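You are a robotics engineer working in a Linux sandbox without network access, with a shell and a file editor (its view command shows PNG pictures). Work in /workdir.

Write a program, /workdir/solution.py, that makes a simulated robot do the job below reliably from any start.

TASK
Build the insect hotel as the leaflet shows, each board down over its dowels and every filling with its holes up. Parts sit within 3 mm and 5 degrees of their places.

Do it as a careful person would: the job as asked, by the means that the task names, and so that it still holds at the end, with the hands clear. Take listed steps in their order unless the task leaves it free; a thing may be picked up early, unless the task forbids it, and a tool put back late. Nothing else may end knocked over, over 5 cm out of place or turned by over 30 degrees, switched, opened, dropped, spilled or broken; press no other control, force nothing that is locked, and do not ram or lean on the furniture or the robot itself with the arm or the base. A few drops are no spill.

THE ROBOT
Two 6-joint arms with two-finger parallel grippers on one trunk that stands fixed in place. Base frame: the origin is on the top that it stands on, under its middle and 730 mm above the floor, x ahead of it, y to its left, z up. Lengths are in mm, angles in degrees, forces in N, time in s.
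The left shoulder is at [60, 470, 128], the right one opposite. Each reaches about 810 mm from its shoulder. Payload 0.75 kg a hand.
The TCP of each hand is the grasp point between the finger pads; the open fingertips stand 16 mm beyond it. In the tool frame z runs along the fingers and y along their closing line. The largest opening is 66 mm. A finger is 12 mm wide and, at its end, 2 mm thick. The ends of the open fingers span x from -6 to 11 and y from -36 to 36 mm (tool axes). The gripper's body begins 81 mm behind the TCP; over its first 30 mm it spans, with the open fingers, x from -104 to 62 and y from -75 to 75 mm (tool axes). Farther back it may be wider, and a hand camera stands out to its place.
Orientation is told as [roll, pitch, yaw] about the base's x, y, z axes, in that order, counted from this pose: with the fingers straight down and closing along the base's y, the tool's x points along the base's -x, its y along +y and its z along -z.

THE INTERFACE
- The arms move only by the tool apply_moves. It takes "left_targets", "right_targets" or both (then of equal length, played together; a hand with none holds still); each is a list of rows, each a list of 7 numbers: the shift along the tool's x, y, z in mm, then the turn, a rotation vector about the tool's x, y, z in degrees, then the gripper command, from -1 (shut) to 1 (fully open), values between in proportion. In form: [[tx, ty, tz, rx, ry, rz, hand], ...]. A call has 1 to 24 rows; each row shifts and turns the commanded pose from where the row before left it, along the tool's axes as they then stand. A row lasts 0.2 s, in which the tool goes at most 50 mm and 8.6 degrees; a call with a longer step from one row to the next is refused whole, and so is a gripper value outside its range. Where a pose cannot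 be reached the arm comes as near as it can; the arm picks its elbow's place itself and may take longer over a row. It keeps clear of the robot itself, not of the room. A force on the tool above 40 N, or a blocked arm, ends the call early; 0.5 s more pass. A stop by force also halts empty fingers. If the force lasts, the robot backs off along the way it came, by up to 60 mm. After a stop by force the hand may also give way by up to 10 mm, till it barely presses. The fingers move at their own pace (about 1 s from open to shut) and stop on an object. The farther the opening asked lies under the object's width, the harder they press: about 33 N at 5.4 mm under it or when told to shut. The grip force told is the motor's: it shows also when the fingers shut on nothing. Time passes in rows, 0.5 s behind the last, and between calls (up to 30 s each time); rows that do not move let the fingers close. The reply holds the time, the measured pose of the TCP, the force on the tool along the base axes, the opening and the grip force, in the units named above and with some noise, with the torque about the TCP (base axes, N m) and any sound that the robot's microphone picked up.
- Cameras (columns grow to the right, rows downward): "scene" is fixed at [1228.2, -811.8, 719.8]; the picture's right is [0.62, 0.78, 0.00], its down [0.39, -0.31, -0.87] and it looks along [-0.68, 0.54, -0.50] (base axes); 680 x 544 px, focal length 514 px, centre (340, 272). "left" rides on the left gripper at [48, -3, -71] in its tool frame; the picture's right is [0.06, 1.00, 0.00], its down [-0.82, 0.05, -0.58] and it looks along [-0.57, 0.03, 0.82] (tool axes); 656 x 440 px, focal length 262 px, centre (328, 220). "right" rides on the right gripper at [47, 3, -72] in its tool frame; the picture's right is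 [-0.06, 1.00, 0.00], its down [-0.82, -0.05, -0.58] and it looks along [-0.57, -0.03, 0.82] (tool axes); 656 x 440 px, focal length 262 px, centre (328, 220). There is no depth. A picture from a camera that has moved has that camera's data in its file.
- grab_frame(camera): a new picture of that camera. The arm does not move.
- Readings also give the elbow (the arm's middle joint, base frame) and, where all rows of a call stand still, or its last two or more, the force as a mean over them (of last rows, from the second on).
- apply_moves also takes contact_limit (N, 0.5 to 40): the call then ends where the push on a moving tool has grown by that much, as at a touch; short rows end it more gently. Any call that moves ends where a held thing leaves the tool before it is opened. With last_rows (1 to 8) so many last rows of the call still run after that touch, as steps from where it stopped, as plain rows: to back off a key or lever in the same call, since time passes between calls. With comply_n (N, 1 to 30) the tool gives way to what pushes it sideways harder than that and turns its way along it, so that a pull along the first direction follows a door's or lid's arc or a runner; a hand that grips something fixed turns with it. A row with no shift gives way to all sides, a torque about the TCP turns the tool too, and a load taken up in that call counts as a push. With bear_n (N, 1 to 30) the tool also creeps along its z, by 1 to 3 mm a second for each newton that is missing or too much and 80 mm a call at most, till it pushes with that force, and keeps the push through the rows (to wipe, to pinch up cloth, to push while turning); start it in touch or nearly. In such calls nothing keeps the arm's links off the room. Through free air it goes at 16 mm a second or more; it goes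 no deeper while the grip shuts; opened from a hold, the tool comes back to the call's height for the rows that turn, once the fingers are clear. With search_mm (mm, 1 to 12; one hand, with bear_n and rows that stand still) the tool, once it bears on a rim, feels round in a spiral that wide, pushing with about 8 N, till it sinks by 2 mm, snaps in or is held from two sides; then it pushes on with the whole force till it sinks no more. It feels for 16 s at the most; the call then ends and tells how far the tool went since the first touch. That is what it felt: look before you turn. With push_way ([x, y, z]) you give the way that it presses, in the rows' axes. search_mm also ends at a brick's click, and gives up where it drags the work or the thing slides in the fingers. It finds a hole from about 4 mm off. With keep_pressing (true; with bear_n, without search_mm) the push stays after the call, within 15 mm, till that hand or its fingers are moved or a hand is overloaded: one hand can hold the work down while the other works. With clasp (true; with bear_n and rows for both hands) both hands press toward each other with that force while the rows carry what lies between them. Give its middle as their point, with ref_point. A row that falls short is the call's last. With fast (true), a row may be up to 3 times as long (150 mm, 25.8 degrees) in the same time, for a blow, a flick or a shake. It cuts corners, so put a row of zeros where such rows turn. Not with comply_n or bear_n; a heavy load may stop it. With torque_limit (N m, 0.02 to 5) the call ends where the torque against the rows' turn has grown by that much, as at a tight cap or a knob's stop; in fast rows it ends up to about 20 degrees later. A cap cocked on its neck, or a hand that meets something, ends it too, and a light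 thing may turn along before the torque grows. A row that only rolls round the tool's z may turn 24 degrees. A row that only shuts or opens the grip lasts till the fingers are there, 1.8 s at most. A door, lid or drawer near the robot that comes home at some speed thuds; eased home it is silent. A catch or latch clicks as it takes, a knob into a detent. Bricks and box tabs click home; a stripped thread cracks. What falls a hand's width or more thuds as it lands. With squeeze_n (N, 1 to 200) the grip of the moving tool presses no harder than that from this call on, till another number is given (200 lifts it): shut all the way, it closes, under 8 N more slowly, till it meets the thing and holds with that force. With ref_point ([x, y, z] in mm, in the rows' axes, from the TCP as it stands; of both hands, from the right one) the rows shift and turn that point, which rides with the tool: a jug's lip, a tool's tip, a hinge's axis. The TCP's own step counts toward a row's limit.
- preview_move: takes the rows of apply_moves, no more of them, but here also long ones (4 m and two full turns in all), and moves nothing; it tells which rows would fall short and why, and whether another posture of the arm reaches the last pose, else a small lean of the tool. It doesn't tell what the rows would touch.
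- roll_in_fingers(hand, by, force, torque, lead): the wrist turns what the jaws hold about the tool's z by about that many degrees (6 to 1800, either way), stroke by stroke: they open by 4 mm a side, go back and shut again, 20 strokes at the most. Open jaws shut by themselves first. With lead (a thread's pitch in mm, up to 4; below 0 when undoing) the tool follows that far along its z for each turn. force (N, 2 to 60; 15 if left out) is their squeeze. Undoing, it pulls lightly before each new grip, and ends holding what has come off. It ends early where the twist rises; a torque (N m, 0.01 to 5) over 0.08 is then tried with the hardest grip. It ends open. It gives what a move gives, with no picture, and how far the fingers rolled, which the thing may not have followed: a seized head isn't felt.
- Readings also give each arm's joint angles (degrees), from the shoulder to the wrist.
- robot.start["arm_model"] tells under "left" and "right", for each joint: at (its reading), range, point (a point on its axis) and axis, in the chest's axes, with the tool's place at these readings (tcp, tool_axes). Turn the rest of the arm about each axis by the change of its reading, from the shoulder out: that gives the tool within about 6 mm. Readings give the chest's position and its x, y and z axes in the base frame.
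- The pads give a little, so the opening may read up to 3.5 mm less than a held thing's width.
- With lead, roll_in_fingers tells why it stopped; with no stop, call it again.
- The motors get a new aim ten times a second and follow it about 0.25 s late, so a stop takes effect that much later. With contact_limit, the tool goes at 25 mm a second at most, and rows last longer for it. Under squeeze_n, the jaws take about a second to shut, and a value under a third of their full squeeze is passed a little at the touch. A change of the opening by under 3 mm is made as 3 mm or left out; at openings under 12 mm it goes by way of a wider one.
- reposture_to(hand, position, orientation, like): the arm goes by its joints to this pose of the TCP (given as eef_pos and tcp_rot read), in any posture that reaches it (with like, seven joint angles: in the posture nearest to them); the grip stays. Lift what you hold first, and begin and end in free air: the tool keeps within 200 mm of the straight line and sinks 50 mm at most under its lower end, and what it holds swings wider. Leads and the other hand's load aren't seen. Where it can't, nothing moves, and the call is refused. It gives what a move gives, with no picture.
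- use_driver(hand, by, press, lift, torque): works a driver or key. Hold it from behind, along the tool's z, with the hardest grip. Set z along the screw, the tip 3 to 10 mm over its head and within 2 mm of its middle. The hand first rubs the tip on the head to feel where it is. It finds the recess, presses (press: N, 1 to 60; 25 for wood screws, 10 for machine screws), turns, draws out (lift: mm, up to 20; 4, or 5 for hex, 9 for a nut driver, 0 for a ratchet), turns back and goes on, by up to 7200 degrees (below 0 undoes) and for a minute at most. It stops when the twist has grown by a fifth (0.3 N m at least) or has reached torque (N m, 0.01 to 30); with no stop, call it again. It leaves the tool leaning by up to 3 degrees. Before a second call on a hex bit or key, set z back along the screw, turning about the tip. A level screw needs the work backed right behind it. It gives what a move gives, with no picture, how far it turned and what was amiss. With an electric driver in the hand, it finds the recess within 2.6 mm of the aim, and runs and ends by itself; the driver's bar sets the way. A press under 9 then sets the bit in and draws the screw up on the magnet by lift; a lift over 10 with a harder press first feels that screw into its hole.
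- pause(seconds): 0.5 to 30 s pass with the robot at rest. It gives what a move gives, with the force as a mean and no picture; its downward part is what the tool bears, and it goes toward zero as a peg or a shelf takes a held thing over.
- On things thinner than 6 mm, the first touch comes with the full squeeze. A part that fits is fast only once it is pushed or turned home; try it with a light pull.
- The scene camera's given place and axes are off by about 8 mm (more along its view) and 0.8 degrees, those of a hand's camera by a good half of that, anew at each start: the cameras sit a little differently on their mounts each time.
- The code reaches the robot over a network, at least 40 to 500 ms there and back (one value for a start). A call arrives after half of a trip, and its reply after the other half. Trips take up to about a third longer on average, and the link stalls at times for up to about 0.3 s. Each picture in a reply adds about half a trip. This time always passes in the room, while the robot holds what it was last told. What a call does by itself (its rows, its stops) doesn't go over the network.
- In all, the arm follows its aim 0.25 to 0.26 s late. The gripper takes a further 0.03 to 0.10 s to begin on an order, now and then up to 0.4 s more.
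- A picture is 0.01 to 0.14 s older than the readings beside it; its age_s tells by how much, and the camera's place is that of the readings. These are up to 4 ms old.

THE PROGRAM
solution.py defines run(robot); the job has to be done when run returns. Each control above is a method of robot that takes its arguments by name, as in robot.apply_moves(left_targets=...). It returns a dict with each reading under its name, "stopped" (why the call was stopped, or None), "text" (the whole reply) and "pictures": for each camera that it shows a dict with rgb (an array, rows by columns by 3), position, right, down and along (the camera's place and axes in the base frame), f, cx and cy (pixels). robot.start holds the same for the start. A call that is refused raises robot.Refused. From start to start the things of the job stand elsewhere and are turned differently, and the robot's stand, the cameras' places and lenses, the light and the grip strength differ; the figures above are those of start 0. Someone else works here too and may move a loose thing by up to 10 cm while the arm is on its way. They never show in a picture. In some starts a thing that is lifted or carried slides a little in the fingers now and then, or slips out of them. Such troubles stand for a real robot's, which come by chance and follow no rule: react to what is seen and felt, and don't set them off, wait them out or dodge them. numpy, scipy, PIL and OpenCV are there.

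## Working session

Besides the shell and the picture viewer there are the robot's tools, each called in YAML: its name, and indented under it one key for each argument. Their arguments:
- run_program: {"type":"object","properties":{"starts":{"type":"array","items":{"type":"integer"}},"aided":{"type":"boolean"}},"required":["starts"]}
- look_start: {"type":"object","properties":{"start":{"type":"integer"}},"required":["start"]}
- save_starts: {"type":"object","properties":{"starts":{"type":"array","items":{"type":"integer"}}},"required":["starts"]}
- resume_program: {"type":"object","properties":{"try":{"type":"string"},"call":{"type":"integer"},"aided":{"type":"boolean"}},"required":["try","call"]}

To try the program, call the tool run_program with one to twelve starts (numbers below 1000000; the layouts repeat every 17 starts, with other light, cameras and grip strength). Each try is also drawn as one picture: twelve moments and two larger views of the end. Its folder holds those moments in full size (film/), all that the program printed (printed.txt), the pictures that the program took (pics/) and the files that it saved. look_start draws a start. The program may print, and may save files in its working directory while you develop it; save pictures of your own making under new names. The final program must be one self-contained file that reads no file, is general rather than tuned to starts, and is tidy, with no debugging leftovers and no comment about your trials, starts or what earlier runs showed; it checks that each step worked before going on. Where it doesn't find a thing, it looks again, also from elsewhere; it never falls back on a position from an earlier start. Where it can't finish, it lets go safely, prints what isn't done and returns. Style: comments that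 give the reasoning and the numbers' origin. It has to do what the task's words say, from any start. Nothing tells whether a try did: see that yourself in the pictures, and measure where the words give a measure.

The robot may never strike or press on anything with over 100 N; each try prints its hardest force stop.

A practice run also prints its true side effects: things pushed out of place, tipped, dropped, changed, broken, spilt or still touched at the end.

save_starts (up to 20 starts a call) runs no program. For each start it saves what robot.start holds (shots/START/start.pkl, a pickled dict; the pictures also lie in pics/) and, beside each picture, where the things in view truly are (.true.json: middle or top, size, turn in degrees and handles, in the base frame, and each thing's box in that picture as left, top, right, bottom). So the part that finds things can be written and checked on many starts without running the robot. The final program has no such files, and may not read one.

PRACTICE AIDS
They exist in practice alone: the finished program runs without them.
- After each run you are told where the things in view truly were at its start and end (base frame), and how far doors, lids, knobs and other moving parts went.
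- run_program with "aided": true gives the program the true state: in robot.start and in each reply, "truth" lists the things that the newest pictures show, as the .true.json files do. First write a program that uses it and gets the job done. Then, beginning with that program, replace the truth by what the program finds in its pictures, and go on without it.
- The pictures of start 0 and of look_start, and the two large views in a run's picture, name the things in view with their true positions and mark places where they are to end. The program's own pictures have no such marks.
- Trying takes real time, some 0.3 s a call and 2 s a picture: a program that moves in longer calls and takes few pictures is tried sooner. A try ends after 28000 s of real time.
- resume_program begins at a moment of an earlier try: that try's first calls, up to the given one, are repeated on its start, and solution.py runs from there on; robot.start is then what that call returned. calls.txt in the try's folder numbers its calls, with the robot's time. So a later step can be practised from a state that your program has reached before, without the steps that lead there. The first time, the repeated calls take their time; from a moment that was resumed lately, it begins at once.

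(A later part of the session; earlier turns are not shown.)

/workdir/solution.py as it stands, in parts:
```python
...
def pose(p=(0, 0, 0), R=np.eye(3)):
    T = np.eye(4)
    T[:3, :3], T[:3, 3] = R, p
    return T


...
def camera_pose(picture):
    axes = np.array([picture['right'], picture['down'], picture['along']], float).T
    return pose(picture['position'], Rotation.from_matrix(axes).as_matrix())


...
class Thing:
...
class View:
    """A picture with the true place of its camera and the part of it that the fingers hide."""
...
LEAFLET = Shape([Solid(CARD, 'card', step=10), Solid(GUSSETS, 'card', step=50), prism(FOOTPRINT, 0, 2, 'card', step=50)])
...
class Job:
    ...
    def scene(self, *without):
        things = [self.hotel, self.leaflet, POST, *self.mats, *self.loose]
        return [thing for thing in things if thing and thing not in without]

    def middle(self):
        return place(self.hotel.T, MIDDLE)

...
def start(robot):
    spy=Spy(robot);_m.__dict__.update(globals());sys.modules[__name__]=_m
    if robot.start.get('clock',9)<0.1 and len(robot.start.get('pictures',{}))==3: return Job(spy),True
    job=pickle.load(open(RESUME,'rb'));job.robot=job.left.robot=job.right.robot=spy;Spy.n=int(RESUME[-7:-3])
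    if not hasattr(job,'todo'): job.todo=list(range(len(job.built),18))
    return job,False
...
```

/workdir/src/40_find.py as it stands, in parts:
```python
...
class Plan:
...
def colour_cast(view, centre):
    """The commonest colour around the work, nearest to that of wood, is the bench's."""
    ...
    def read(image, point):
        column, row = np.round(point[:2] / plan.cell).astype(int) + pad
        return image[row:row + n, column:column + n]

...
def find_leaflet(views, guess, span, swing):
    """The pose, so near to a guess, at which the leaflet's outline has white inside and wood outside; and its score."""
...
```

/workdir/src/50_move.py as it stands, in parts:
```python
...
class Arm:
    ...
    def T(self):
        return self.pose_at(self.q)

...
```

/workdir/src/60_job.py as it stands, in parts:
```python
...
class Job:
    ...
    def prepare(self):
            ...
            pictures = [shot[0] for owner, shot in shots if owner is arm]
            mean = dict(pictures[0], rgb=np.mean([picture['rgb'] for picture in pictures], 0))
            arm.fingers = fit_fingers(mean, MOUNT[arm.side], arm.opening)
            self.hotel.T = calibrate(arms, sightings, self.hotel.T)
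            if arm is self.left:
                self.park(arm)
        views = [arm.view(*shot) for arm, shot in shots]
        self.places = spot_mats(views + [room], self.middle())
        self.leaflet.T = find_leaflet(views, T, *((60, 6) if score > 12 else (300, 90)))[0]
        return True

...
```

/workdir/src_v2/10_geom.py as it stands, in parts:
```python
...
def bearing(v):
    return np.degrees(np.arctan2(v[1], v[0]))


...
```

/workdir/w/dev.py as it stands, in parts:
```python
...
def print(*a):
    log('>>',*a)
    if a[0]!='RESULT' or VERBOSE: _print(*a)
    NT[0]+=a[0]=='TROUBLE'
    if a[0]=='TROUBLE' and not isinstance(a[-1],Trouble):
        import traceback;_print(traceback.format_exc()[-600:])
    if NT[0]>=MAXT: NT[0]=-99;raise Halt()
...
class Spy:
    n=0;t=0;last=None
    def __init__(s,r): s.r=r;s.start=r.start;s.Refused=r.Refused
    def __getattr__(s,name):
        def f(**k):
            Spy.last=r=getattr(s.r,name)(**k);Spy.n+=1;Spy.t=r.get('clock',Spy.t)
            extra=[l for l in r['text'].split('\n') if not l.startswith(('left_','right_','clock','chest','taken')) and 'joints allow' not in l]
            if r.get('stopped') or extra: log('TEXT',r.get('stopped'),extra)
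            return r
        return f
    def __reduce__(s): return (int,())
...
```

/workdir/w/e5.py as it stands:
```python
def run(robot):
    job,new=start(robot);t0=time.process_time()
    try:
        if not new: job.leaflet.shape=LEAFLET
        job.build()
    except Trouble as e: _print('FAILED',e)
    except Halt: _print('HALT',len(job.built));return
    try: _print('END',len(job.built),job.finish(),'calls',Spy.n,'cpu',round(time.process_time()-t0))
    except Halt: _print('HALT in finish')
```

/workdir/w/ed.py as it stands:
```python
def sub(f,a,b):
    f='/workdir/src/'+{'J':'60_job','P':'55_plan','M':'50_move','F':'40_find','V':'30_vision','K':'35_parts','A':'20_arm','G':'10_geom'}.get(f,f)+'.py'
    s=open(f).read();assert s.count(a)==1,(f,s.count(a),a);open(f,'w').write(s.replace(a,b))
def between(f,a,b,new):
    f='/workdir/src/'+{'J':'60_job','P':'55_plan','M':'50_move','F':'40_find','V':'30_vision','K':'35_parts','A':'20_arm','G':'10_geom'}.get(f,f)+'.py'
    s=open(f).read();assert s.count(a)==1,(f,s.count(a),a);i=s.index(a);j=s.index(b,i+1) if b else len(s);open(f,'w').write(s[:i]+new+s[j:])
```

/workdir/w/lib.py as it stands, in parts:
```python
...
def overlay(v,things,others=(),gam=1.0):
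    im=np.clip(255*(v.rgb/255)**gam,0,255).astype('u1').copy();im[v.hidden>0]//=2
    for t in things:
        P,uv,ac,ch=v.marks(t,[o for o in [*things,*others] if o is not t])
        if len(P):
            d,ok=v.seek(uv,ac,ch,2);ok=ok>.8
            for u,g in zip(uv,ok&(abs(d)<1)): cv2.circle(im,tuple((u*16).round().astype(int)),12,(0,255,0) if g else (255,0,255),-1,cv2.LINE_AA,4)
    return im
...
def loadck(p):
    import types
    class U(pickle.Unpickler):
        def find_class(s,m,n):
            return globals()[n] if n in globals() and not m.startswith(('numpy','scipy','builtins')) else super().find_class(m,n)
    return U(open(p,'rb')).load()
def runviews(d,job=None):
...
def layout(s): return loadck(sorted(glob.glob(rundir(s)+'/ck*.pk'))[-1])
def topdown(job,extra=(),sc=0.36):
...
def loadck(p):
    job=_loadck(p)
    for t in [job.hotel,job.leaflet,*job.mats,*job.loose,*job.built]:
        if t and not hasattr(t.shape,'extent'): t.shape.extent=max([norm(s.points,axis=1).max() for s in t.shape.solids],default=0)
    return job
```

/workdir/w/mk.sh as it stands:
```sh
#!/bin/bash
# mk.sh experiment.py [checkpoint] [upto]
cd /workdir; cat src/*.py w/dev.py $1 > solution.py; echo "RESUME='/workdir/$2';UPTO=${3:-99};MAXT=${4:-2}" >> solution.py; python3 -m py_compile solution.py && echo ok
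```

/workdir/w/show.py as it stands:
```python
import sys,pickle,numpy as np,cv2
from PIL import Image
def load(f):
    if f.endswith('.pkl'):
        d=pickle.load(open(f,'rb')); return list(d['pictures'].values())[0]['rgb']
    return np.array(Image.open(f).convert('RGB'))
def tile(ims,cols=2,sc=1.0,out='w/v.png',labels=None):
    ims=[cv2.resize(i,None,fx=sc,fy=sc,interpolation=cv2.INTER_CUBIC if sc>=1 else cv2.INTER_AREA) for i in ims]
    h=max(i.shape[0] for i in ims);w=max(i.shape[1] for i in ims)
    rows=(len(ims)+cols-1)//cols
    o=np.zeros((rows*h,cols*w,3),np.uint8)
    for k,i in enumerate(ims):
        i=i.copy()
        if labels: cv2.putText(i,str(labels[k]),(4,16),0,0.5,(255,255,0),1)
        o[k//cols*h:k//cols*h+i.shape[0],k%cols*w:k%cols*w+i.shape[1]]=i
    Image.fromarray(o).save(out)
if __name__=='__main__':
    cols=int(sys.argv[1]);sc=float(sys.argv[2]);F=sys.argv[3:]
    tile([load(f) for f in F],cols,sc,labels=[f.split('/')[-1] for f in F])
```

run_program:
  starts: [3,4,9,11]

```text
start 3: the program ran to its end; ended at 266 s after 82 calls; force stops 0; side effects: none; picture: runs/027_start3/film.png
truly, at the start (base frame, mm): hotel back board middle [509.0, -101.0, 12.0], turned 96.0 degrees; hotel side board middle [574.0, -427.0, 37.0], turned 88.0 degrees; hotel side board middle [406.0, -421.0, 37.0], turned 88.0 degrees; hotel cross board middle [490.0, -424.0, 37.0], turned 88.0 degrees; hotel cross board middle [658.0, -429.0, 37.0], turned 88.0 degrees; hotel divider middle [596.0, -295.0, 37.0], turned 88.0 degrees; hotel divider middle [486.0, -292.0, 37.0], turned 88.0 degrees; hotel ceiling board middle [532.0, -425.0, 37.0], turned 88.0 degrees; long roof board middle [448.0, -423.0, 41.0], turned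 88.0 degrees; short roof board middle [616.0, -428.0, 41.0], turned 88.0 degrees; drilled nest block middle [621.0, 166.0, 34.0], turned 113.0 degrees; drilled nest block middle [470.0, 309.0, 34.0], turned 149.0 degrees; clay nest brick middle [619.0, 324.0, 34.0], turned 30.0 degrees; clay nest brick middle [397.0, 231.0, 34.0], turned 98.0 degrees; reed bundle middle [686.0, 246.0, 13.0], turned 87.0 degrees; reed bundle middle [554.0, 76.0, 25.0], turned 149.0 degrees
truly, at the end (base frame, mm): hotel back board middle [509.0, -101.0, 12.0], turned 96.0 degrees; hotel side board middle [574.0, -427.0, 37.0], turned 88.0 degrees; hotel side board middle [406.0, -421.0, 37.0], turned 88.0 degrees; hotel cross board middle [490.0, -424.0, 37.0], turned 88.0 degrees; hotel cross board middle [658.0, -429.0, 37.0], turned 88.0 degrees; hotel divider middle [596.0, -295.0, 37.0], turned 88.0 degrees; hotel divider middle [486.0, -292.0, 37.0], turned 88.0 degrees; hotel ceiling board middle [532.0, -425.0, 37.0], turned 88.0 degrees; long roof board middle [448.0, -423.0, 41.0], turned 88.0 degrees; short roof board middle [616.0, -428.0, 41.0], turned 88.0 degrees; drilled nest block middle [621.0, 166.0, 34.0], turned 113.0 degrees; drilled nest block middle [470.0, 309.0, 34.0], turned 149.0 degrees; clay nest brick middle [619.0, 324.0, 34.0], turned 30.0 degrees; clay nest brick middle [397.0, 231.0, 34.0], turned 98.0 degrees; reed bundle middle [686.0, 246.0, 13.0], turned 87.0 degrees; reed bundle middle [554.0, 76.0, 25.0], turned 149.0 degrees
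found 17 {'divider': 1} 2
TROUBLE 0 the side cannot be brought to its place
TROUBLE 0 the side cannot be brought to its place
TROUBLE 0 the side cannot be brought to its place
TROUBLE 0 the side cannot be brought to its place
TROUBLE 0 the side cannot be brought to its place
HALT 0

start 4: the program ran to its end; ended at 232 s after 74 calls; force stops 0; side effects: none; picture: runs/027_start4/film.png
truly, at the start (base frame, mm): hotel back board middle [403.0, -2.0, 12.0], turned -29.0 degrees; hotel side board middle [179.0, -266.0, 37.0], turned 43.0 degrees; hotel side board middle [65.0, -144.0, 37.0], turned 43.0 degrees; hotel cross board middle [122.0, -205.0, 37.0], turned 43.0 degrees; hotel cross board middle [237.0, -327.0, 37.0], turned 43.0 degrees; hotel divider middle [288.0, -189.0, 37.0], turned 43.0 degrees; hotel divider middle [213.0, -109.0, 37.0], turned 43.0 degrees; hotel ceiling board middle [151.0, -235.0, 37.0], turned 43.0 degrees; long roof board middle [93.0, -174.0, 41.0], turned 43.0 degrees; short roof board middle [208.0, -297.0, 41.0], turned 43.0 degrees; drilled nest block middle [657.0, 74.0, 34.0], turned -133.0 degrees; drilled nest block middle [674.0, 321.0, 34.0], turned -83.0 degrees; clay nest brick middle [715.0, 226.0, 34.0], turned -70.0 degrees; clay nest brick middle [574.0, 317.0, 34.0], turned -96.0 degrees; reed bundle middle [704.0, 140.0, 34.0], turned -177.0 degrees; reed bundle middle [541.0, 163.0, 34.0], turned -175.0 degrees
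truly, at the end (base frame, mm): hotel back board middle [403.0, -2.0, 12.0], turned -29.0 degrees; hotel side board middle [179.0, -266.0, 37.0], turned 43.0 degrees; hotel side board middle [65.0, -144.0, 37.0], turned 43.0 degrees; hotel cross board middle [122.0, -205.0, 37.0], turned 43.0 degrees; hotel cross board middle [237.0, -327.0, 37.0], turned 43.0 degrees; hotel divider middle [288.0, -189.0, 37.0], turned 43.0 degrees; hotel divider middle [213.0, -109.0, 37.0], turned 43.0 degrees; hotel ceiling board middle [151.0, -235.0, 37.0], turned 43.0 degrees; long roof board middle [93.0, -174.0, 41.0], turned 43.0 degrees; short roof board middle [208.0, -297.0, 41.0], turned 43.0 degrees; drilled nest block middle [657.0, 74.0, 34.0], turned -133.0 degrees; drilled nest block middle [674.0, 321.0, 34.0], turned -83.0 degrees; clay nest brick middle [715.0, 226.0, 34.0], turned -70.0 degrees; clay nest brick middle [574.0, 317.0, 34.0], turned -96.0 degrees; reed bundle middle [704.0, 140.0, 34.0], turned -177.0 degrees; reed bundle middle [541.0, 163.0, 34.0], turned -175.0 degrees
found 16 {'divider': 2} 2
TROUBLE 0 the side cannot be brought to its place
TROUBLE 0 the side cannot be brought to its place
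TROUBLE 0 the side cannot be brought to its place
TROUBLE 0 the side cannot be brought to its place
TROUBLE 0 the side cannot be brought to its place
HALT 0

start 9: the program ran to its end; ended at 205 s after 71 calls; force stops 0; side effects: none; picture: runs/027_start9/film.png
truly, at the start (base frame, mm): hotel back board middle [510.0, -11.0, 12.0], turned 90.0 degrees; hotel side board middle [621.0, -346.0, 37.0], turned 94.0 degrees; hotel side board middle [453.0, -357.0, 37.0], turned 94.0 degrees; hotel cross board middle [537.0, -351.0, 37.0], turned 94.0 degrees; hotel cross board middle [705.0, -341.0, 37.0], turned 94.0 degrees; hotel divider middle [631.0, -213.0, 37.0], turned 94.0 degrees; hotel divider middle [521.0, -220.0, 37.0], turned 94.0 degrees; hotel ceiling board middle [579.0, -349.0, 37.0], turned 94.0 degrees; long roof board middle [495.0, -354.0, 41.0], turned 94.0 degrees; short roof board middle [663.0, -344.0, 41.0], turned 94.0 degrees; drilled nest block middle [683.0, 157.0, 34.0], turned -96.0 degrees; drilled nest block middle [556.0, 370.0, 34.0], turned 19.0 degrees; clay nest brick middle [479.0, 389.0, 34.0], turned 60.0 degrees; clay nest brick middle [428.0, 261.0, 32.0], turned 23.0 degrees; reed bundle middle [658.0, 275.0, 34.0], turned 93.0 degrees; reed bundle middle [594.0, 211.0, 34.0], turned -53.0 degrees
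truly, at the end (base frame, mm): hotel back board middle [510.0, -11.0, 12.0], turned 90.0 degrees; hotel side board middle [621.0, -346.0, 37.0], turned 94.0 degrees; hotel side board middle [453.0, -357.0, 37.0], turned 94.0 degrees; hotel cross board middle [537.0, -351.0, 37.0], turned 94.0 degrees; hotel cross board middle [705.0, -341.0, 37.0], turned 94.0 degrees; hotel divider middle [631.0, -213.0, 37.0], turned 94.0 degrees; hotel divider middle [521.0, -220.0, 37.0], turned 94.0 degrees; hotel ceiling board middle [579.0, -349.0, 37.0], turned 94.0 degrees; long roof board middle [495.0, -354.0, 41.0], turned 94.0 degrees; short roof board middle [663.0, -344.0, 41.0], turned 94.0 degrees; drilled nest block middle [683.0, 157.0, 34.0], turned -96.0 degrees; drilled nest block middle [556.0, 370.0, 34.0], turned 19.0 degrees; clay nest brick middle [479.0, 389.0, 34.0], turned 60.0 degrees; clay nest brick middle [428.0, 261.0, 32.0], turned 23.0 degrees; reed bundle middle [658.0, 275.0, 34.0], turned 93.0 degrees; reed bundle middle [594.0, 211.0, 34.0], turned -53.0 degrees
found 18 {} 2
TROUBLE 0 the side cannot be brought to its place
TROUBLE 0 the side cannot be brought to its place
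TROUBLE 0 the side cannot be brought to its place
TROUBLE 0 the side cannot be brought to its place
TROUBLE 0 the side cannot be brought to its place
HALT 0

start 11: the program ran to its end; ended at 356 s after 139 calls; force stops 0; side effects: none; picture: runs/027_start11/film.png
truly, at the start (base frame, mm): hotel back board middle [401.0, -26.0, 12.0], turned 50.0 degrees; hotel side board middle [198.0, -255.0, 37.0], turned 44.0 degrees; hotel side board middle [81.0, -134.0, 37.0], turned 44.0 degrees; hotel cross board middle [140.0, -195.0, 37.0], turned 44.0 degrees; hotel cross board middle [256.0, -315.0, 37.0], turned 44.0 degrees; hotel divider middle [305.0, -176.0, 37.0], turned 44.0 degrees; hotel divider middle [229.0, -97.0, 37.0], turned 44.0 degrees; hotel ceiling board middle [169.0, -225.0, 37.0], turned 44.0 degrees; long roof board middle [110.0, -165.0, 41.0], turned 44.0 degrees; short roof board middle [227.0, -285.0, 41.0], turned 44.0 degrees; drilled nest block middle [619.0, 121.0, 34.0], turned 114.0 degrees; drilled nest block middle [662.0, 277.0, 34.0], turned 91.0 degrees; clay nest brick middle [722.0, 229.0, 34.0], turned 48.0 degrees; clay nest brick middle [495.0, 320.0, 32.0], turned -69.0 degrees; reed bundle middle [730.0, 135.0, 13.0], turned -133.0 degrees; reed bundle middle [534.0, 125.0, 34.0], turned 153.0 degrees
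truly, at the end (base frame, mm): hotel back board middle [231.0, 119.0, 12.0], turned 72.0 degrees; hotel side board middle [198.0, -255.0, 37.0], turned 44.0 degrees; hotel side board middle [259.0, 40.0, 40.0], turned -18.0 degrees; hotel cross board middle [140.0, -195.0, 37.0], turned 44.0 degrees; hotel cross board middle [256.0, -315.0, 37.0], turned 44.0 degrees; hotel divider middle [305.0, -176.0, 37.0], turned 44.0 degrees; hotel divider middle [229.0, -97.0, 37.0], turned 44.0 degrees; hotel ceiling board middle [169.0, -225.0, 37.0], turned 44.0 degrees; long roof board middle [110.0, -165.0, 41.0], turned 44.0 degrees; short roof board middle [227.0, -285.0, 41.0], turned 44.0 degrees; drilled nest block middle [619.0, 121.0, 34.0], turned 114.0 degrees; drilled nest block middle [662.0, 277.0, 34.0], turned 91.0 degrees; clay nest brick middle [722.0, 229.0, 34.0], turned 48.0 degrees; clay nest brick middle [495.0, 320.0, 32.0], turned -69.0 degrees; reed bundle middle [730.0, 135.0, 13.0], turned -133.0 degrees; reed bundle middle [534.0, 125.0, 34.0], turned 153.0 degrees
found 14 {'side': 1, 'cross': 1, 'ceiling': 1, 'long roof': 1} 2
TROUBLE 0 the side cannot be brought to its place
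TROUBLE 0 the side cannot be brought to its place
TROUBLE 0 the left arm stopped: stopped in row 3 (left hand): the held thing left the tool; the commanded pose is now the measured one
TROUBLE 0 the left arm stopped: stopped in row 3 (left hand): the held thing left the tool; the commanded pose is now the measured one
TROUBLE 0 the hotel is not where it was
HALT 0
```

```bash
cd /workdir; ls runs/027_start9; grep -v ' travel \| rise ' runs/027_start9/log.txt | cut -c1-200 | tail -30; cat w/mall.sh; cat w/mock.py 2>/dev/null | head -80
```

```text
calls.txt
ck0034.pk
ck0059.pk
film
film.png
log.txt
ov
pics
printed.txt
shots.pk
solution.py
[0 0s] STEP prepare 0
[11 29s] fit 0011_1 hotel [-2.1  3.8 -1.1  0.3 -0.1  0. ] 636 0.82
[13 32s] fit 0013_2 hotel [-3.4  3.9 -1.8  0.4  0.1 -0. ] 536 0.81
[15 35s] fit 0015_3 hotel [-3.6  4.1 -3.4  0.7  0.3 -0.2] 559 0.67
[17 38s] fit 0017_4 hotel [-5.8  2.9 -1.   0.9 -0.1  0.1] 548 0.85
[19 40s] fit 0019_5 hotel [-5.3  3.  -1.4  0.6  0.1  0.1] 667 0.88
[21 45s] fit 0021_6 hotel [-3.3  4.6 -4.   0.6  0.3 -0.2] 527 0.65
[24 54s] fit 0024_7 hotel [ 0.8  2.1 -4.  -0.4  0.2 -0.1] 634 0.93
[26 57s] fit 0026_8 hotel [ 1.1  4.  -5.2 -0.3  0.3 -0. ] 512 0.86
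[28 61s] fit 0028_9 hotel [ 3.3  3.7 -0.7 -0.3  0.   0.3] 562 0.86
[30 64s] fit 0030_0 hotel [ 2.6  4.1 -1.3 -0.4 -0.   0.3] 573 0.85
[32 66s] fit 0032_1 hotel [ 0.8  3.5 -1.2 -0.3 -0.2  0.1] 647 0.87
[34 71s] fit 0034_2 hotel [ 4.1  3.3  0.3 -0.4 -0.   0.4] 543 0.85
[34 71s] CHECKPOINT 34
[34 71s] STEP explore 0
[59 152s] CHECKPOINT 59
[59 152s] STEP bring_hotel 0
[59 152s] CHECKPOINT 59
[59 152s] STEP advance 0
[59 152s] >> TROUBLE 0 the side cannot be brought to its place
[62 173s] >> TROUBLE 0 the side cannot be brought to its place
[65 184s] >> TROUBLE 0 the side cannot be brought to its place
[68 195s] >> TROUBLE 0 the side cannot be brought to its place
[71 205s] >> TROUBLE 0 the side cannot be brought to its place
export OMP_NUM_THREADS=1 OPENBLAS_NUM_THREADS=1; cd /workdir; (python3 w/m1.py 0 1 2 3 4 6 7 8 > /tmp/a.txt 2>&1 & python3 w/m1.py 9 10 11 12 13 14 15 16 > /tmp/b.txt 2>&1; wait); cat /tmp/a.txt /tmp/b.txt
```

```bash
cd /workdir; export OMP_NUM_THREADS=1 OPENBLAS_NUM_THREADS=1; cat w/m1.py; cat > /tmp/t.py <<'E'
exec(open('/workdir/w/lib.py').read())
ims=[]
for s in (3,4,9,11):
    job=loadck(sorted(glob.glob(f'/workdir/runs/027_start{s}/ck*.pk'))[1])
    print(s,job.places,job.hotel.T[:3,3],job.leaflet.T[:3,3],bearing(job.leaflet.T[:,0]),[m.T[:3,3] for m in job.mats],job.bench.round())
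    ims.append(topdown(job,[(job.bench[[0,1,3,2]],(255,0,0))]))
show.tile(ims,2,1)
E
python3 /tmp/t.py
```

```text
# offline planning mock
exec(open('/workdir/w/lib.py').read())
def fresh(s):
    job=layout(s);job.arm=job.right;job.lost=job.leaflet_home=None;job.failures=0;job.todo=list(range(18));job.leaflet.shape=LEAFLET;job.leaflet.T=flat(*job.leaflet.T[:2,3],bearing(job.leaflet.T[:,0]));job.hotel.shape=BARE
    V=runviews(rundir(s),job);job.mats=[find_mat([V[n] for n in V if job.n[k]<n<=job.n[k+1]],job.places[k],(RACK,TRAY)[k]) for k in (0,1)]
    job.loose=[t for t in job.loose if t.kind not in BOARDS or t.T[2,2]>.9]
    for t in job.loose:
        t.shape=SHAPES[t.kind]
        if t.T[2,2]<-.9: t.T=t.T@pose(50*Z,rot('X',180))
    if job.missing(['cross']):
        roof=[t for t in job.loose if t.kind=='short roof'][0];job.loose.append(Thing(SHAPES['cross'],shifted(roof.T,42*roof.T[:3,1]*np.sign(roof.T[0,1])),'cross'))
    if job.missing(['side']):
        roof=[t for t in job.loose if t.kind=='long roof'][0];job.loose.append(Thing(SHAPES['side'],shifted(roof.T,-42*roof.T[:3,1]*np.sign(roof.T[0,1])),'side'))
    job.places.append(job.middle());job.measure_bench()
    return job
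class Stop(Exception): pass
def mock(s):
    job=fresh(s);out=[];extra=[];t0=time.time();im0=job.hotel.T.copy(),job.leaflet.T.copy();loose0=[Thing(t.shape,t.T,t.kind) for t in job.loose]
    def seize(arm,thing,grip,width):
        import inspect;L=inspect.currentframe().f_back.f_locals;path=L['path'][:L['length']];thing.T=path[-1]
        out.append(f"<{thing.kind[0].upper()}{arm.side[0]} {L['length']}/{len(L['path'])} t{np.degrees(np.arccos(-grip[2,2])):.0f} w{width:.0f}>")
        extra.append((place(thing.T,np.pad(BASE_OUTLINE if thing is job.hotel else FOOTPRINT,((0,0),(0,1)))),(255,0,0) if len(job.built)<9 else (0,140,0)));raise Stop(L['length']==len(L['path']))
    job.seize=seize;drag=job.drag
    def d(*a):
        try: drag(*a)
        except Stop as e: return e.args[0]
    job.drag=d
    def take(arm,part,g,k):
        job.loose.remove(part);job.p=part;G=GRIPS[part.kind];out.append(f"{part.kind[:2]}{np.degrees(np.arccos(-(part.T@G.T[g])[2,2])):.0f}"+(f"/{SKEWS[k]}" if k else ''))
    def insert(arm,goal): job.p.T=goal;job.built.append(job.p);job.todo.pop(0);job.hotel.shape=hotel_shape(job.built)
    def set_down(arm,T): job.p.T=T;job.loose.append(job.p);out[-1]+='~'
    def find(kind): job.p=Thing(SHAPES[kind],None,kind);insert(None,GOALS[job.todo[0]][1]);out.append('(none)');raise Stop()
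    job.take,job.insert,job.set_down,job.find=take,insert,set_down,find
    stage=-1
    try:
      for _ in range(40):
        n=len(job.built)
        if n==len(GOALS): break
        try:
            if n in (0,1,9) and stage<n:
                stage=n
                while n==9 and not job.clear_leaflet(): pass
                while not job.bring_hotel(): pass
            job.advance()
        except Stop: pass
        except Trouble as e:
            out.append('!!'+str(e));k=GOALS[n][0];job.p=[t for t in job.loose if t.kind==k][0];job.loose.remove(job.p);insert(None,GOALS[n][1])
      while not job.return_leaflet(): pass
    except Trouble as e: out.append('!!'+str(e))
    print(s,round(time.time()-t0),' '.join(out),flush=True)
    job.hotel.T,job.leaflet.T=im0;job.hotel.shape=BARE;job.loose=loose0
    cv2.imwrite(f'/tmp/m{s}.png',topdown(job,extra+[(job.bench[[0,1,3,2]],(200,0,200))])[...,::-1])
if __name__=='__main__':
    for s in map(int,sys.argv[1:]): mock(s)
3 [array([ 499.49, -344.88,    0.  ]), array([509.49, 195.12,   0.  ]), array([514.49, -99.88,   0.  ])] [546.33 -96.68   0.  ] [ 307.07 -281.12    0.  ] -105.66575303096529 [array([ 523.07, -382.1 ,    0.22]), array([512.03, 223.85,   0.29])] [[ 690. -582.]
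 [ -63. -568.]
 [ 711.  558.]
 [ -41.  572.]]
4 [array([ 221.2 , -162.88,    0.  ]), array([596.2 , 207.12,   0.  ]), array([401.2 , -12.88,   0.  ])] [385.28 -40.64   0.  ] [ 330.07 -240.43    0.  ] -103.58757168966939 [array([ 185.09, -204.67,    0.15]), array([618.53, 227.1 ,   0.11])] [[ 135. -684.]
 [-547.    7.]
 [ 940.  111.]
 [ 259.  802.]]
9 [array([ 557.  , -254.33,    0.  ]), array([572.  , 255.67,   0.  ]), array([527.  ,  -9.33,   0.  ])] [559.    -9.55   0.  ] [ 351.66 -181.24    0.  ] -107.96755436368362 [array([ 579.79, -305.69,    0.26]), array([573.16, 276.04,   0.25])] [[ 726. -590.]
 [ -70. -566.]
 [ 759.  549.]
 [ -37.  573.]]
11 [array([ 241.79, -165.87,    0.  ]), array([571.79, 214.13,   0.  ]), array([411.79, -35.87,   0.  ])] [436.04 -56.75   0.  ] [ 296.89 -256.81    0.  ] -105.88907632232436 [array([ 197.99, -194.64,    0.17]), array([598.3 , 219.7 ,   0.18])] [[ 169. -694.]
 [-544.  -76.]
 [ 893.  139.]
 [ 180.  758.]]
```

View /workdir/w/v.png

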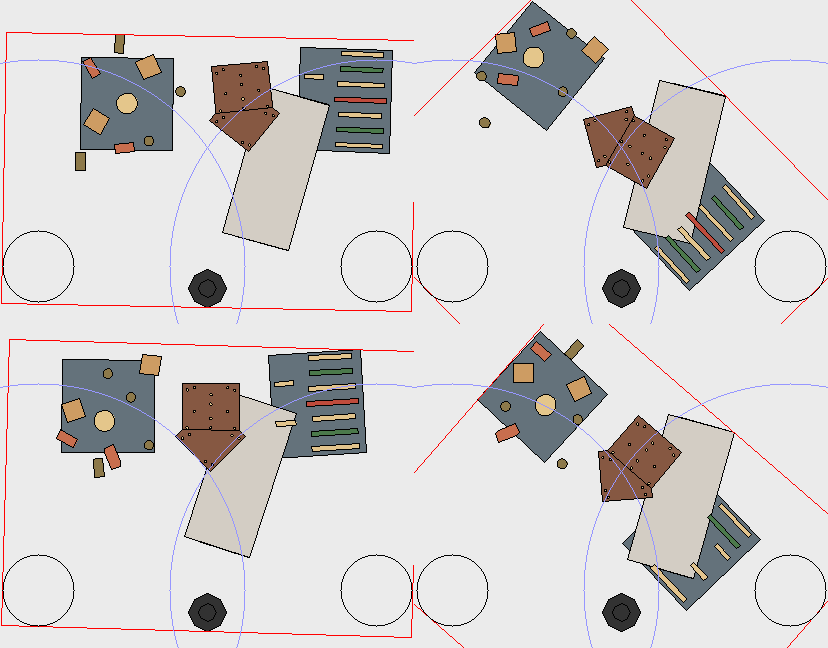

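```bash
cd /workdir; export OMP_NUM_THREADS=1 OPENBLAS_NUM_THREADS=1; ls runs/027_start9/pics | head -20; cat > /tmp/t.py <<'E'
exec(open('/workdir/w/lib.py').read())
s=9;d=f'/workdir/runs/027_start{s}';job=loadck(d+'/ck0034.pk');V=runviews(d,job);vs=[V[n] for n in V if n<=34]
f=[f for f in sorted(glob.glob(d+'/pics/*scene.png'))][-1];j=json.load(open(f[:-3]+'json'));print(j)
j0=pickle.load(open(f'/workdir/shots/{s}/start.pkl','rb'))['pictures']['scene'];j0['rgb']=np.array(Image.open(f).convert('RGB'))
room=View(j0,camera_pose(j0));room.balance=colour_cast(room,job.middle())
for views in (vs[:2]+[room],vs[:2],[room],vs):
    T,score=find_leaflet(views,pose(job.middle()-170*X),300,90);print(T[:3,3],bearing(T[:,0]),score)
print(layout(s).leaflet.T)
L=Thing(LEAFLET,T)
show.tile([overlay(v,[L,job.leaflet]) for v in vs[:2]]+[overlay(room,[L,job.leaflet])[:440,:656]],3,0.7)
E
python3 /tmp/t.py; diff <(sed -n '/^def find_leaflet/,/^def scan/p' src/40_find.py) <(sed -n '/^def find_leaflet/,/^def scan/p' runs/026_start0/solution.py) | head -60
```

```text
000_left.json
000_left.png
000_right.json
000_right.png
000_scene.json
000_scene.png
004_right.json
004_right.png
009_left.json
009_left.png
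012_scene.json
012_scene.png
015_left.json
015_left.png
017_left.json
017_left.png
020_left.json
020_left.png
022_left.json
022_left.png
{'position': [841.8, 959.1, 856.6], 'right': [-0.9104, 0.4137, 0.0], 'down': [0.2535, 0.5579, -0.7902], 'along': [-0.3269, -0.7194, -0.6128], 'f': 543.1, 'cx': 340.0, 'cy': 272.0, 'age_s': 0.054}
[315.   119.67   0.  ] 8.0 23.22064793766193
[327.   104.67   0.  ] 8.0 14.212715036522209
[312.   128.67   0.  ] 9.0 14.905269572883864
[327.   107.67   0.  ] 8.0 63.22454514928522
[[  1.    -0.09   0.   308.67]
 [  0.09   1.    -0.01 110.7 ]
 [ -0.     0.01   1.     0.99]
 [  0.     0.     0.     1.  ]]
1,8c1,7
< def find_leaflet(views, guess, span, swing):
<     """The pose, so near to a guess, at which the leaflet's outline has white inside and wood outside; and its score."""
<     rims = []
<     for way, depth in ((LEAN, 300), (-X, 190)):
<         rims += [(y * Y + h * way, way * np.sign(1 - 2 * bool(h))) for y in np.linspace(-190, 190, 8) for h in (0, depth)]
<         rims += [(y * Y + h * way, -np.sign(y) * Y) for y in (-210, 210) for h in np.arange(20, depth, 45)]
<     points, inward = np.swapaxes(rims, 0, 1)
<     maps = []
---
> def find_leaflet(views, centre):
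>     """The pose that puts the leaflet's white margin on white, and the bench around it on wood."""
>     margin = [y * Y + 10 * LEAN for y in np.linspace(-200, 200, 9)] + [y * Y + 285 * LEAN for y in (-130, 0, 130)]
>     margin += [y * Y + h * LEAN for y in (-200, 200) for h in (40, 90, 150, 220, 280)]
>     around = [y * Y + 12 * X for y in np.linspace(-200, 200, 9)]
>     around += [y * Y + h * LEAN for y in (-225, 225) for h in (0, 20, 50)]
>     tests = []
10,25c9,22
<         tints = cv2.GaussianBlur(tint(view.rgb), (0, 0), 1) - view.balance
<         white = (unlike(tints, 'card') < 2.2) & (tints[..., 2] > PAINT['bench'][2] - 0.15)
<         maps.append([cv2.GaussianBlur(np.float32(mask), (0, 0), 1.2) for mask in (white, unlike(tints, 'bench') < 1.5)])
<     T = guess
<     for reach, cell, angle, step, gap in ((span, 12, swing, 3, 15), (15, 3, 3, 1, 6 + span / 50)):
<         spots, found = np.pad(Plan(T[:2, 3], reach, cell).xy.reshape(-1, 1, 2), ((0, 0), (0, 0), (0, 1))), []
<         for yaw in bearing(T[:, 0]) + np.arange(-angle, angle + 0.1, step):
<             # Where the pictures tell nothing, the guess holds.
<             score = -(norm(spots[:, 0] - guess[:3, 3], axis=1) + 3 * abs(wrap(yaw - bearing(guess[:, 0])))) * 5 / span
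<             for view, (white, wood) in zip(views, maps):
<                 (inner, depth), (outer, _) = (view.project(spots + place(flat(0, 0, yaw), points + k * inward)) for k in (gap, -gap))
<                 votes = sample(white, inner) * sample(wood, outer) - 0.5 * sample(wood, inner)
<                 score = score + (votes * view.shows(inner, depth)).sum(1)
<             found.append((score.max(), flat(*spots[score.argmax(), 0, :2], yaw)))
<         score, T = max(found, key=lambda f: f[0])
<     return T, score
---
>         tints = cv2.GaussianBlur(tint(view.rgb), (0, 0), 1.5) - view.balance
>         white = (unlike(tints, 'card') < 2.2) & (tints[..., 2] > PAINT['bench'][2] - 0.12)
>         sign = cv2.GaussianBlur(np.float32(white) - (unlike(tints, 'bench') < 1.5), (0, 0), 2)
>         tests += [(view, margin, sign), (view, around, -sign)]
>     grid = np.pad(Plan(centre, 300, 12).xy.reshape(-1, 1, 2), ((0, 0), (0, 0), (0, 1)))
>     found = []
>     for yaw in range(-90, 91, 3):
>         score = 0
>         for view, points, sign in tests:
>             uv, depth = view.project(grid + place(flat(0, 0, yaw), points))
>             score = score + (sample(sign, uv) * view.shows(uv, depth)).sum(1)
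>         found.append((score.max(), flat(*grid[score.argmax(), 0, :2], yaw)))
>     score, T = max(found, key=lambda f: f[0])
>     return Thing(LEAFLET, T, 'leaflet') if score > 15 else None
28c25,1292
< def scan(thing, views, others, spread, wide, doubt):
---
> def refit(thing, views, others, spread, radii=(10, 6, 3, 2), doubt=0.0):
>     """Fits a thing where it is expected; if that fails, from guesses around that place too."""
>     best = Fit(thing, views, others, spread, radii, doubt=doubt)
>     others = [o for o in others if o is not thing]
>     for times in (1.5, 3):
>         if best.share > 0.6:
>             break
>         for twist in np.r_[np.diag(spread), -np.diag(spread)] * times:
```

View /workdir/w/v.png

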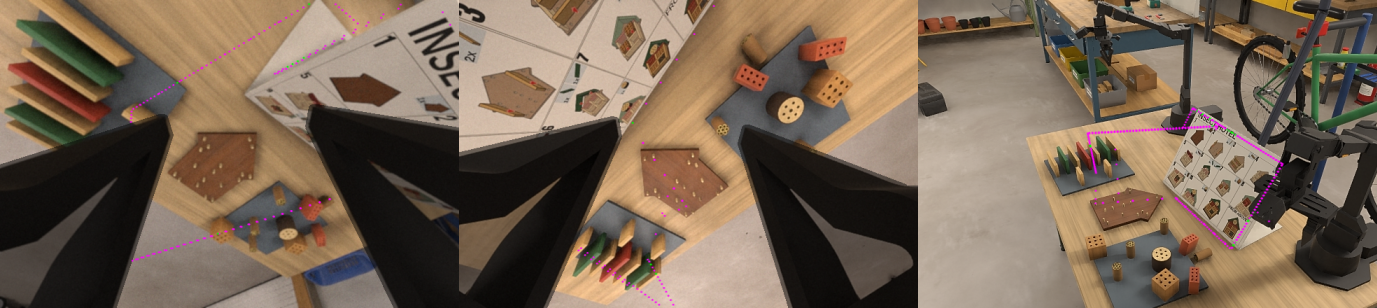

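```bash
cd /workdir; cat > /tmp/e.py <<'E'
exec(open('/workdir/w/ed.py').read())
sub('J',"find_leaflet(views, T, *((60, 6) if score > 12 else (300, 90)))[0]","find_leaflet(views, self.leaflet.T, *((60, 6) if score > 12 else (300, 90)))[0]")
E
python3 /tmp/e.py;  grep -v ' travel \| rise ' runs/027_start11/log.txt | cut -c1-170 | tail -62
```

```text
[102 286s] TEXT None ['hardest press of base, trunk or arm so far: 37 N']
[102 286s] l drag 2 [310.  97.  32.] err [-0.1  1.2  0.7  0.2  0.1  0.1] dq [  7 -11   1  12  31 -21] F [ 6.  -6.6 -5.3] op 31.7 
[103 287s] TEXT None ['hardest press of base, trunk or arm so far: 37 N']
[103 287s] l drag 2 [292. 105.  34.] err [ 2.8  0.3  2.5 -0.4 -0.3  0.7] dq [ 31 -40  12 -12 -38 -22] F [ 9.6 -8.3 -4.8] op 31.7 
[104 289s] TEXT None ['hardest press of base, trunk or arm so far: 37 N']
[104 289s] l drag 2 [269. 114.  33.] err [ 1.2  2.1  1.7 -0.2 -0.3  0.6] dq [ 25 -59  54   5 -37 -25] F [ 7.5 -7.  -5.4] op 30.8 
[105 290s] TEXT stopped in row 3 (left hand): the held thing left the tool; the commanded pose is now the measured one ['hardest press of base, trunk or arm so far: 37 N'
[105 290s] >> TROUBLE 0 the left arm stopped: stopped in row 3 (left hand): the held thing left the tool; the commanded pose is now the measured one
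[106 291s] TEXT None ['hardest press of base, trunk or arm so far: 37 N']
[107 292s] TEXT None ['hardest press of base, trunk or arm so far: 37 N']
[107 292s] l grip 15.3 15.2
[108 295s] TEXT None ['hardest press of base, trunk or arm so far: 37 N']
[109 299s] TEXT None ['hardest press of base, trunk or arm so far: 37 N']
[110 299s] TAKE side [  81.  -131.2    6.1] [-0.  0.  1.] grip 96 [-39.   0.  40.] way [ 0.5  0.4 -0.8] skew 0 fam 24
[111 306s] TEXT None ['hardest press of base, trunk or arm so far: 37 N']
[112 311s] TEXT None ['hardest press of base, trunk or arm so far: 37 N']
[113 311s] fit 0113_7 side [-2.5 -1.2  3.8  0.1  0.5  0.1] 81 0.98
[114 313s] TEXT None ['hardest press of base, trunk or arm so far: 37 N']
[115 313s] fit 0115_8 side [ 2.4  1.6 -0.6  1.3  0.3  0. ] 116 0.97
[116 316s] TEXT None ['hardest press of base, trunk or arm so far: 37 N']
[116 316s] r settle 4 [  48. -164.   88.] err [ 0.8 -0.7 -0.6 -0.1  0.2 -0.1] dq [-24 -13  17  18 -25 -17] F [-0.4  0.8  3.3] op 22.5 
[117 317s] TEXT None ['hardest press of base, trunk or arm so far: 37 N']
[117 317s] r slide 3 [  46. -163.   64.] err [-0.7  0.3 -0.3  0.2 -0.1 -0.1] dq [ 24  19  -2 -29  11  62] F [-0.9  0.9  3.2] op 22.5 
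[118 318s] TEXT None ['hardest press of base, trunk or arm so far: 37 N']
[118 318s] r grip 0 10.8
[119 321s] TEXT None ['hardest press of base, trunk or arm so far: 37 N']
[120 326s] TEXT None ['hardest press of base, trunk or arm so far: 37 N']
[121 328s] TEXT None ['hardest press of base, trunk or arm so far: 37 N']
[122 328s] fit 0122_9 side [ 0.3 -0.1 -0.7  0.1 -0.4 -0.1] 80 0.8
[122 328s] fit 0122_0 hotel [ 1.5  0.6  0.   1.   0.4 -0.1] 219 0.98
[122 328s] AIM foot [-0.8  2.2 74.1] up [0.6 0.7] yaw -0.4 max 75.0
[123 330s] TEXT None ['hardest press of base, trunk or arm so far: 37 N']
[123 330s] r slide 1 [214.  58. 138.] err [-2.3  1.8 -4.3 -0.5 -0.2  0.7] dq [ 34  42  16 -24 -36 -25] F [ 0.2 17.1  1.5] op 10.8 
[124 331s] TEXT None ['hardest press of base, trunk or arm so far: 37 N']
[124 331s] r slide 5 [218.  56.  87.] err [ 2.  -0.9  2.3  0.3 -0.  -0.2] dq [-22 -48  44   2 -24  11] F [-0.2  3.4  1.7] op 10.8 
[125 331s] fit 0125_1 side [-0. -0. -0. -0.  0. -0.] 80 0.8
[125 331s] fit 0125_2 hotel [-0.2  0.1 -0.2 -0.1 -0.  -0. ] 260 0.93
[125 331s] AIM foot [-0.6 -2.5 20. ] up [-0.2 -0.3] yaw -0.2 max 20.3
[126 334s] TEXT None ['hardest press of base, trunk or arm so far: 37 N']
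[126 334s] r settle 4 [216.  55.  79.] err [ 0.2 -1.8 -3.3 -0.2  0.1 -0.3] dq [ -8  -7  75  17 -26  40] F [-0.9 -9.2  0.6] op 10.8 
[127 336s] TEXT None ['hardest press of base, trunk or arm so far: 37 N']
[127 336s] r settle 4 [215.  56.  85.] err [-1.  -0.5  2.1  0.4 -0.   0.3] dq [ 11 -81 109   1 -62  29] F [-0.1  3.4  2.4] op 10.8 
[128 338s] TEXT None ['hardest press of base, trunk or arm so far: 37 N']
[128 338s] r settle 4 [215.  56.  81.] err [-0.3  0.  -1.3 -0.6 -0.2  0.1] dq [ 11  51 -55 -30  50 -30] F [ 0.1 -4.4  0.4] op 10.8 
[129 340s] TEXT None ['hardest press of base, trunk or arm so far: 37 N']
[129 340s] r settle 4 [216.  58.  83.] err [0.3 1.1 0.9 0.3 0.1 0.1] dq [ -6   3 -33  14  -8 -13] F [-1.1  3.7  2. ] op 10.8 
[130 341s] TEXT None ['hardest press of base, trunk or arm so far: 37 N']
[131 343s] TEXT None ['hardest press of base, trunk or arm so far: 37 N']
[131 343s] r sink 12.0 True [  0.3  -0.7 -10.9  -0.1  -0.1  -0.1] F [-0.9  0.2  2. ]
[132 343s] fit 0132_3 side [ 0.   0.   0.1  0.  -0.1  0. ] 80 0.57
[132 343s] fit 0132_4 hotel [ 0.5 -0.1 -0.  -0.1 -0.   0. ] 261 0.87
[132 343s] AIM foot [-0.2 -0.6  5.4] up [-0.1 -0.2] yaw -0.1 max 5.7
[133 344s] TEXT None ['hardest press of base, trunk or arm so far: 37 N']
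[133 344s] r insert 2 [216.  57.  68.] err [ 0.3 -0.1  1.9  0.1 -0.3  0.3] dq [  7 -36  45 -36 -24   1] F [0.4 4.5 2.2] op 10.8 
[134 345s] TEXT None ['hardest press of base, trunk or arm so far: 37 N']
[135 347s] TEXT None ['hardest press of base, trunk or arm so far: 37 N']
[135 347s] r grip 20.8 20.9
[136 349s] TEXT None ['hardest press of base, trunk or arm so far: 37 N']
[137 354s] TEXT None ['hardest press of base, trunk or arm so far: 37 N']
[138 356s] TEXT None ['hardest press of base, trunk or arm so far: 37 N']
[139 356s] fit 0139_5 hotel [ 0. -0.  0. -0.  0. -0.] 0 0.0
[139 356s] >> TROUBLE 0 the hotel is not where it was
```

```bash
cd /workdir; sed -i "s/and 'joints allow' not in l\]/and 'joints allow' not in l and l not in Spy.said];Spy.said.update(l for l in extra if 'hardest' in l)/; s/    n=0;t=0;last=None/    n=0;t=0;last=None;said=set()/" w/dev.py; bash w/mk.sh w/e5.py none 99 5
```

```text
ok
```

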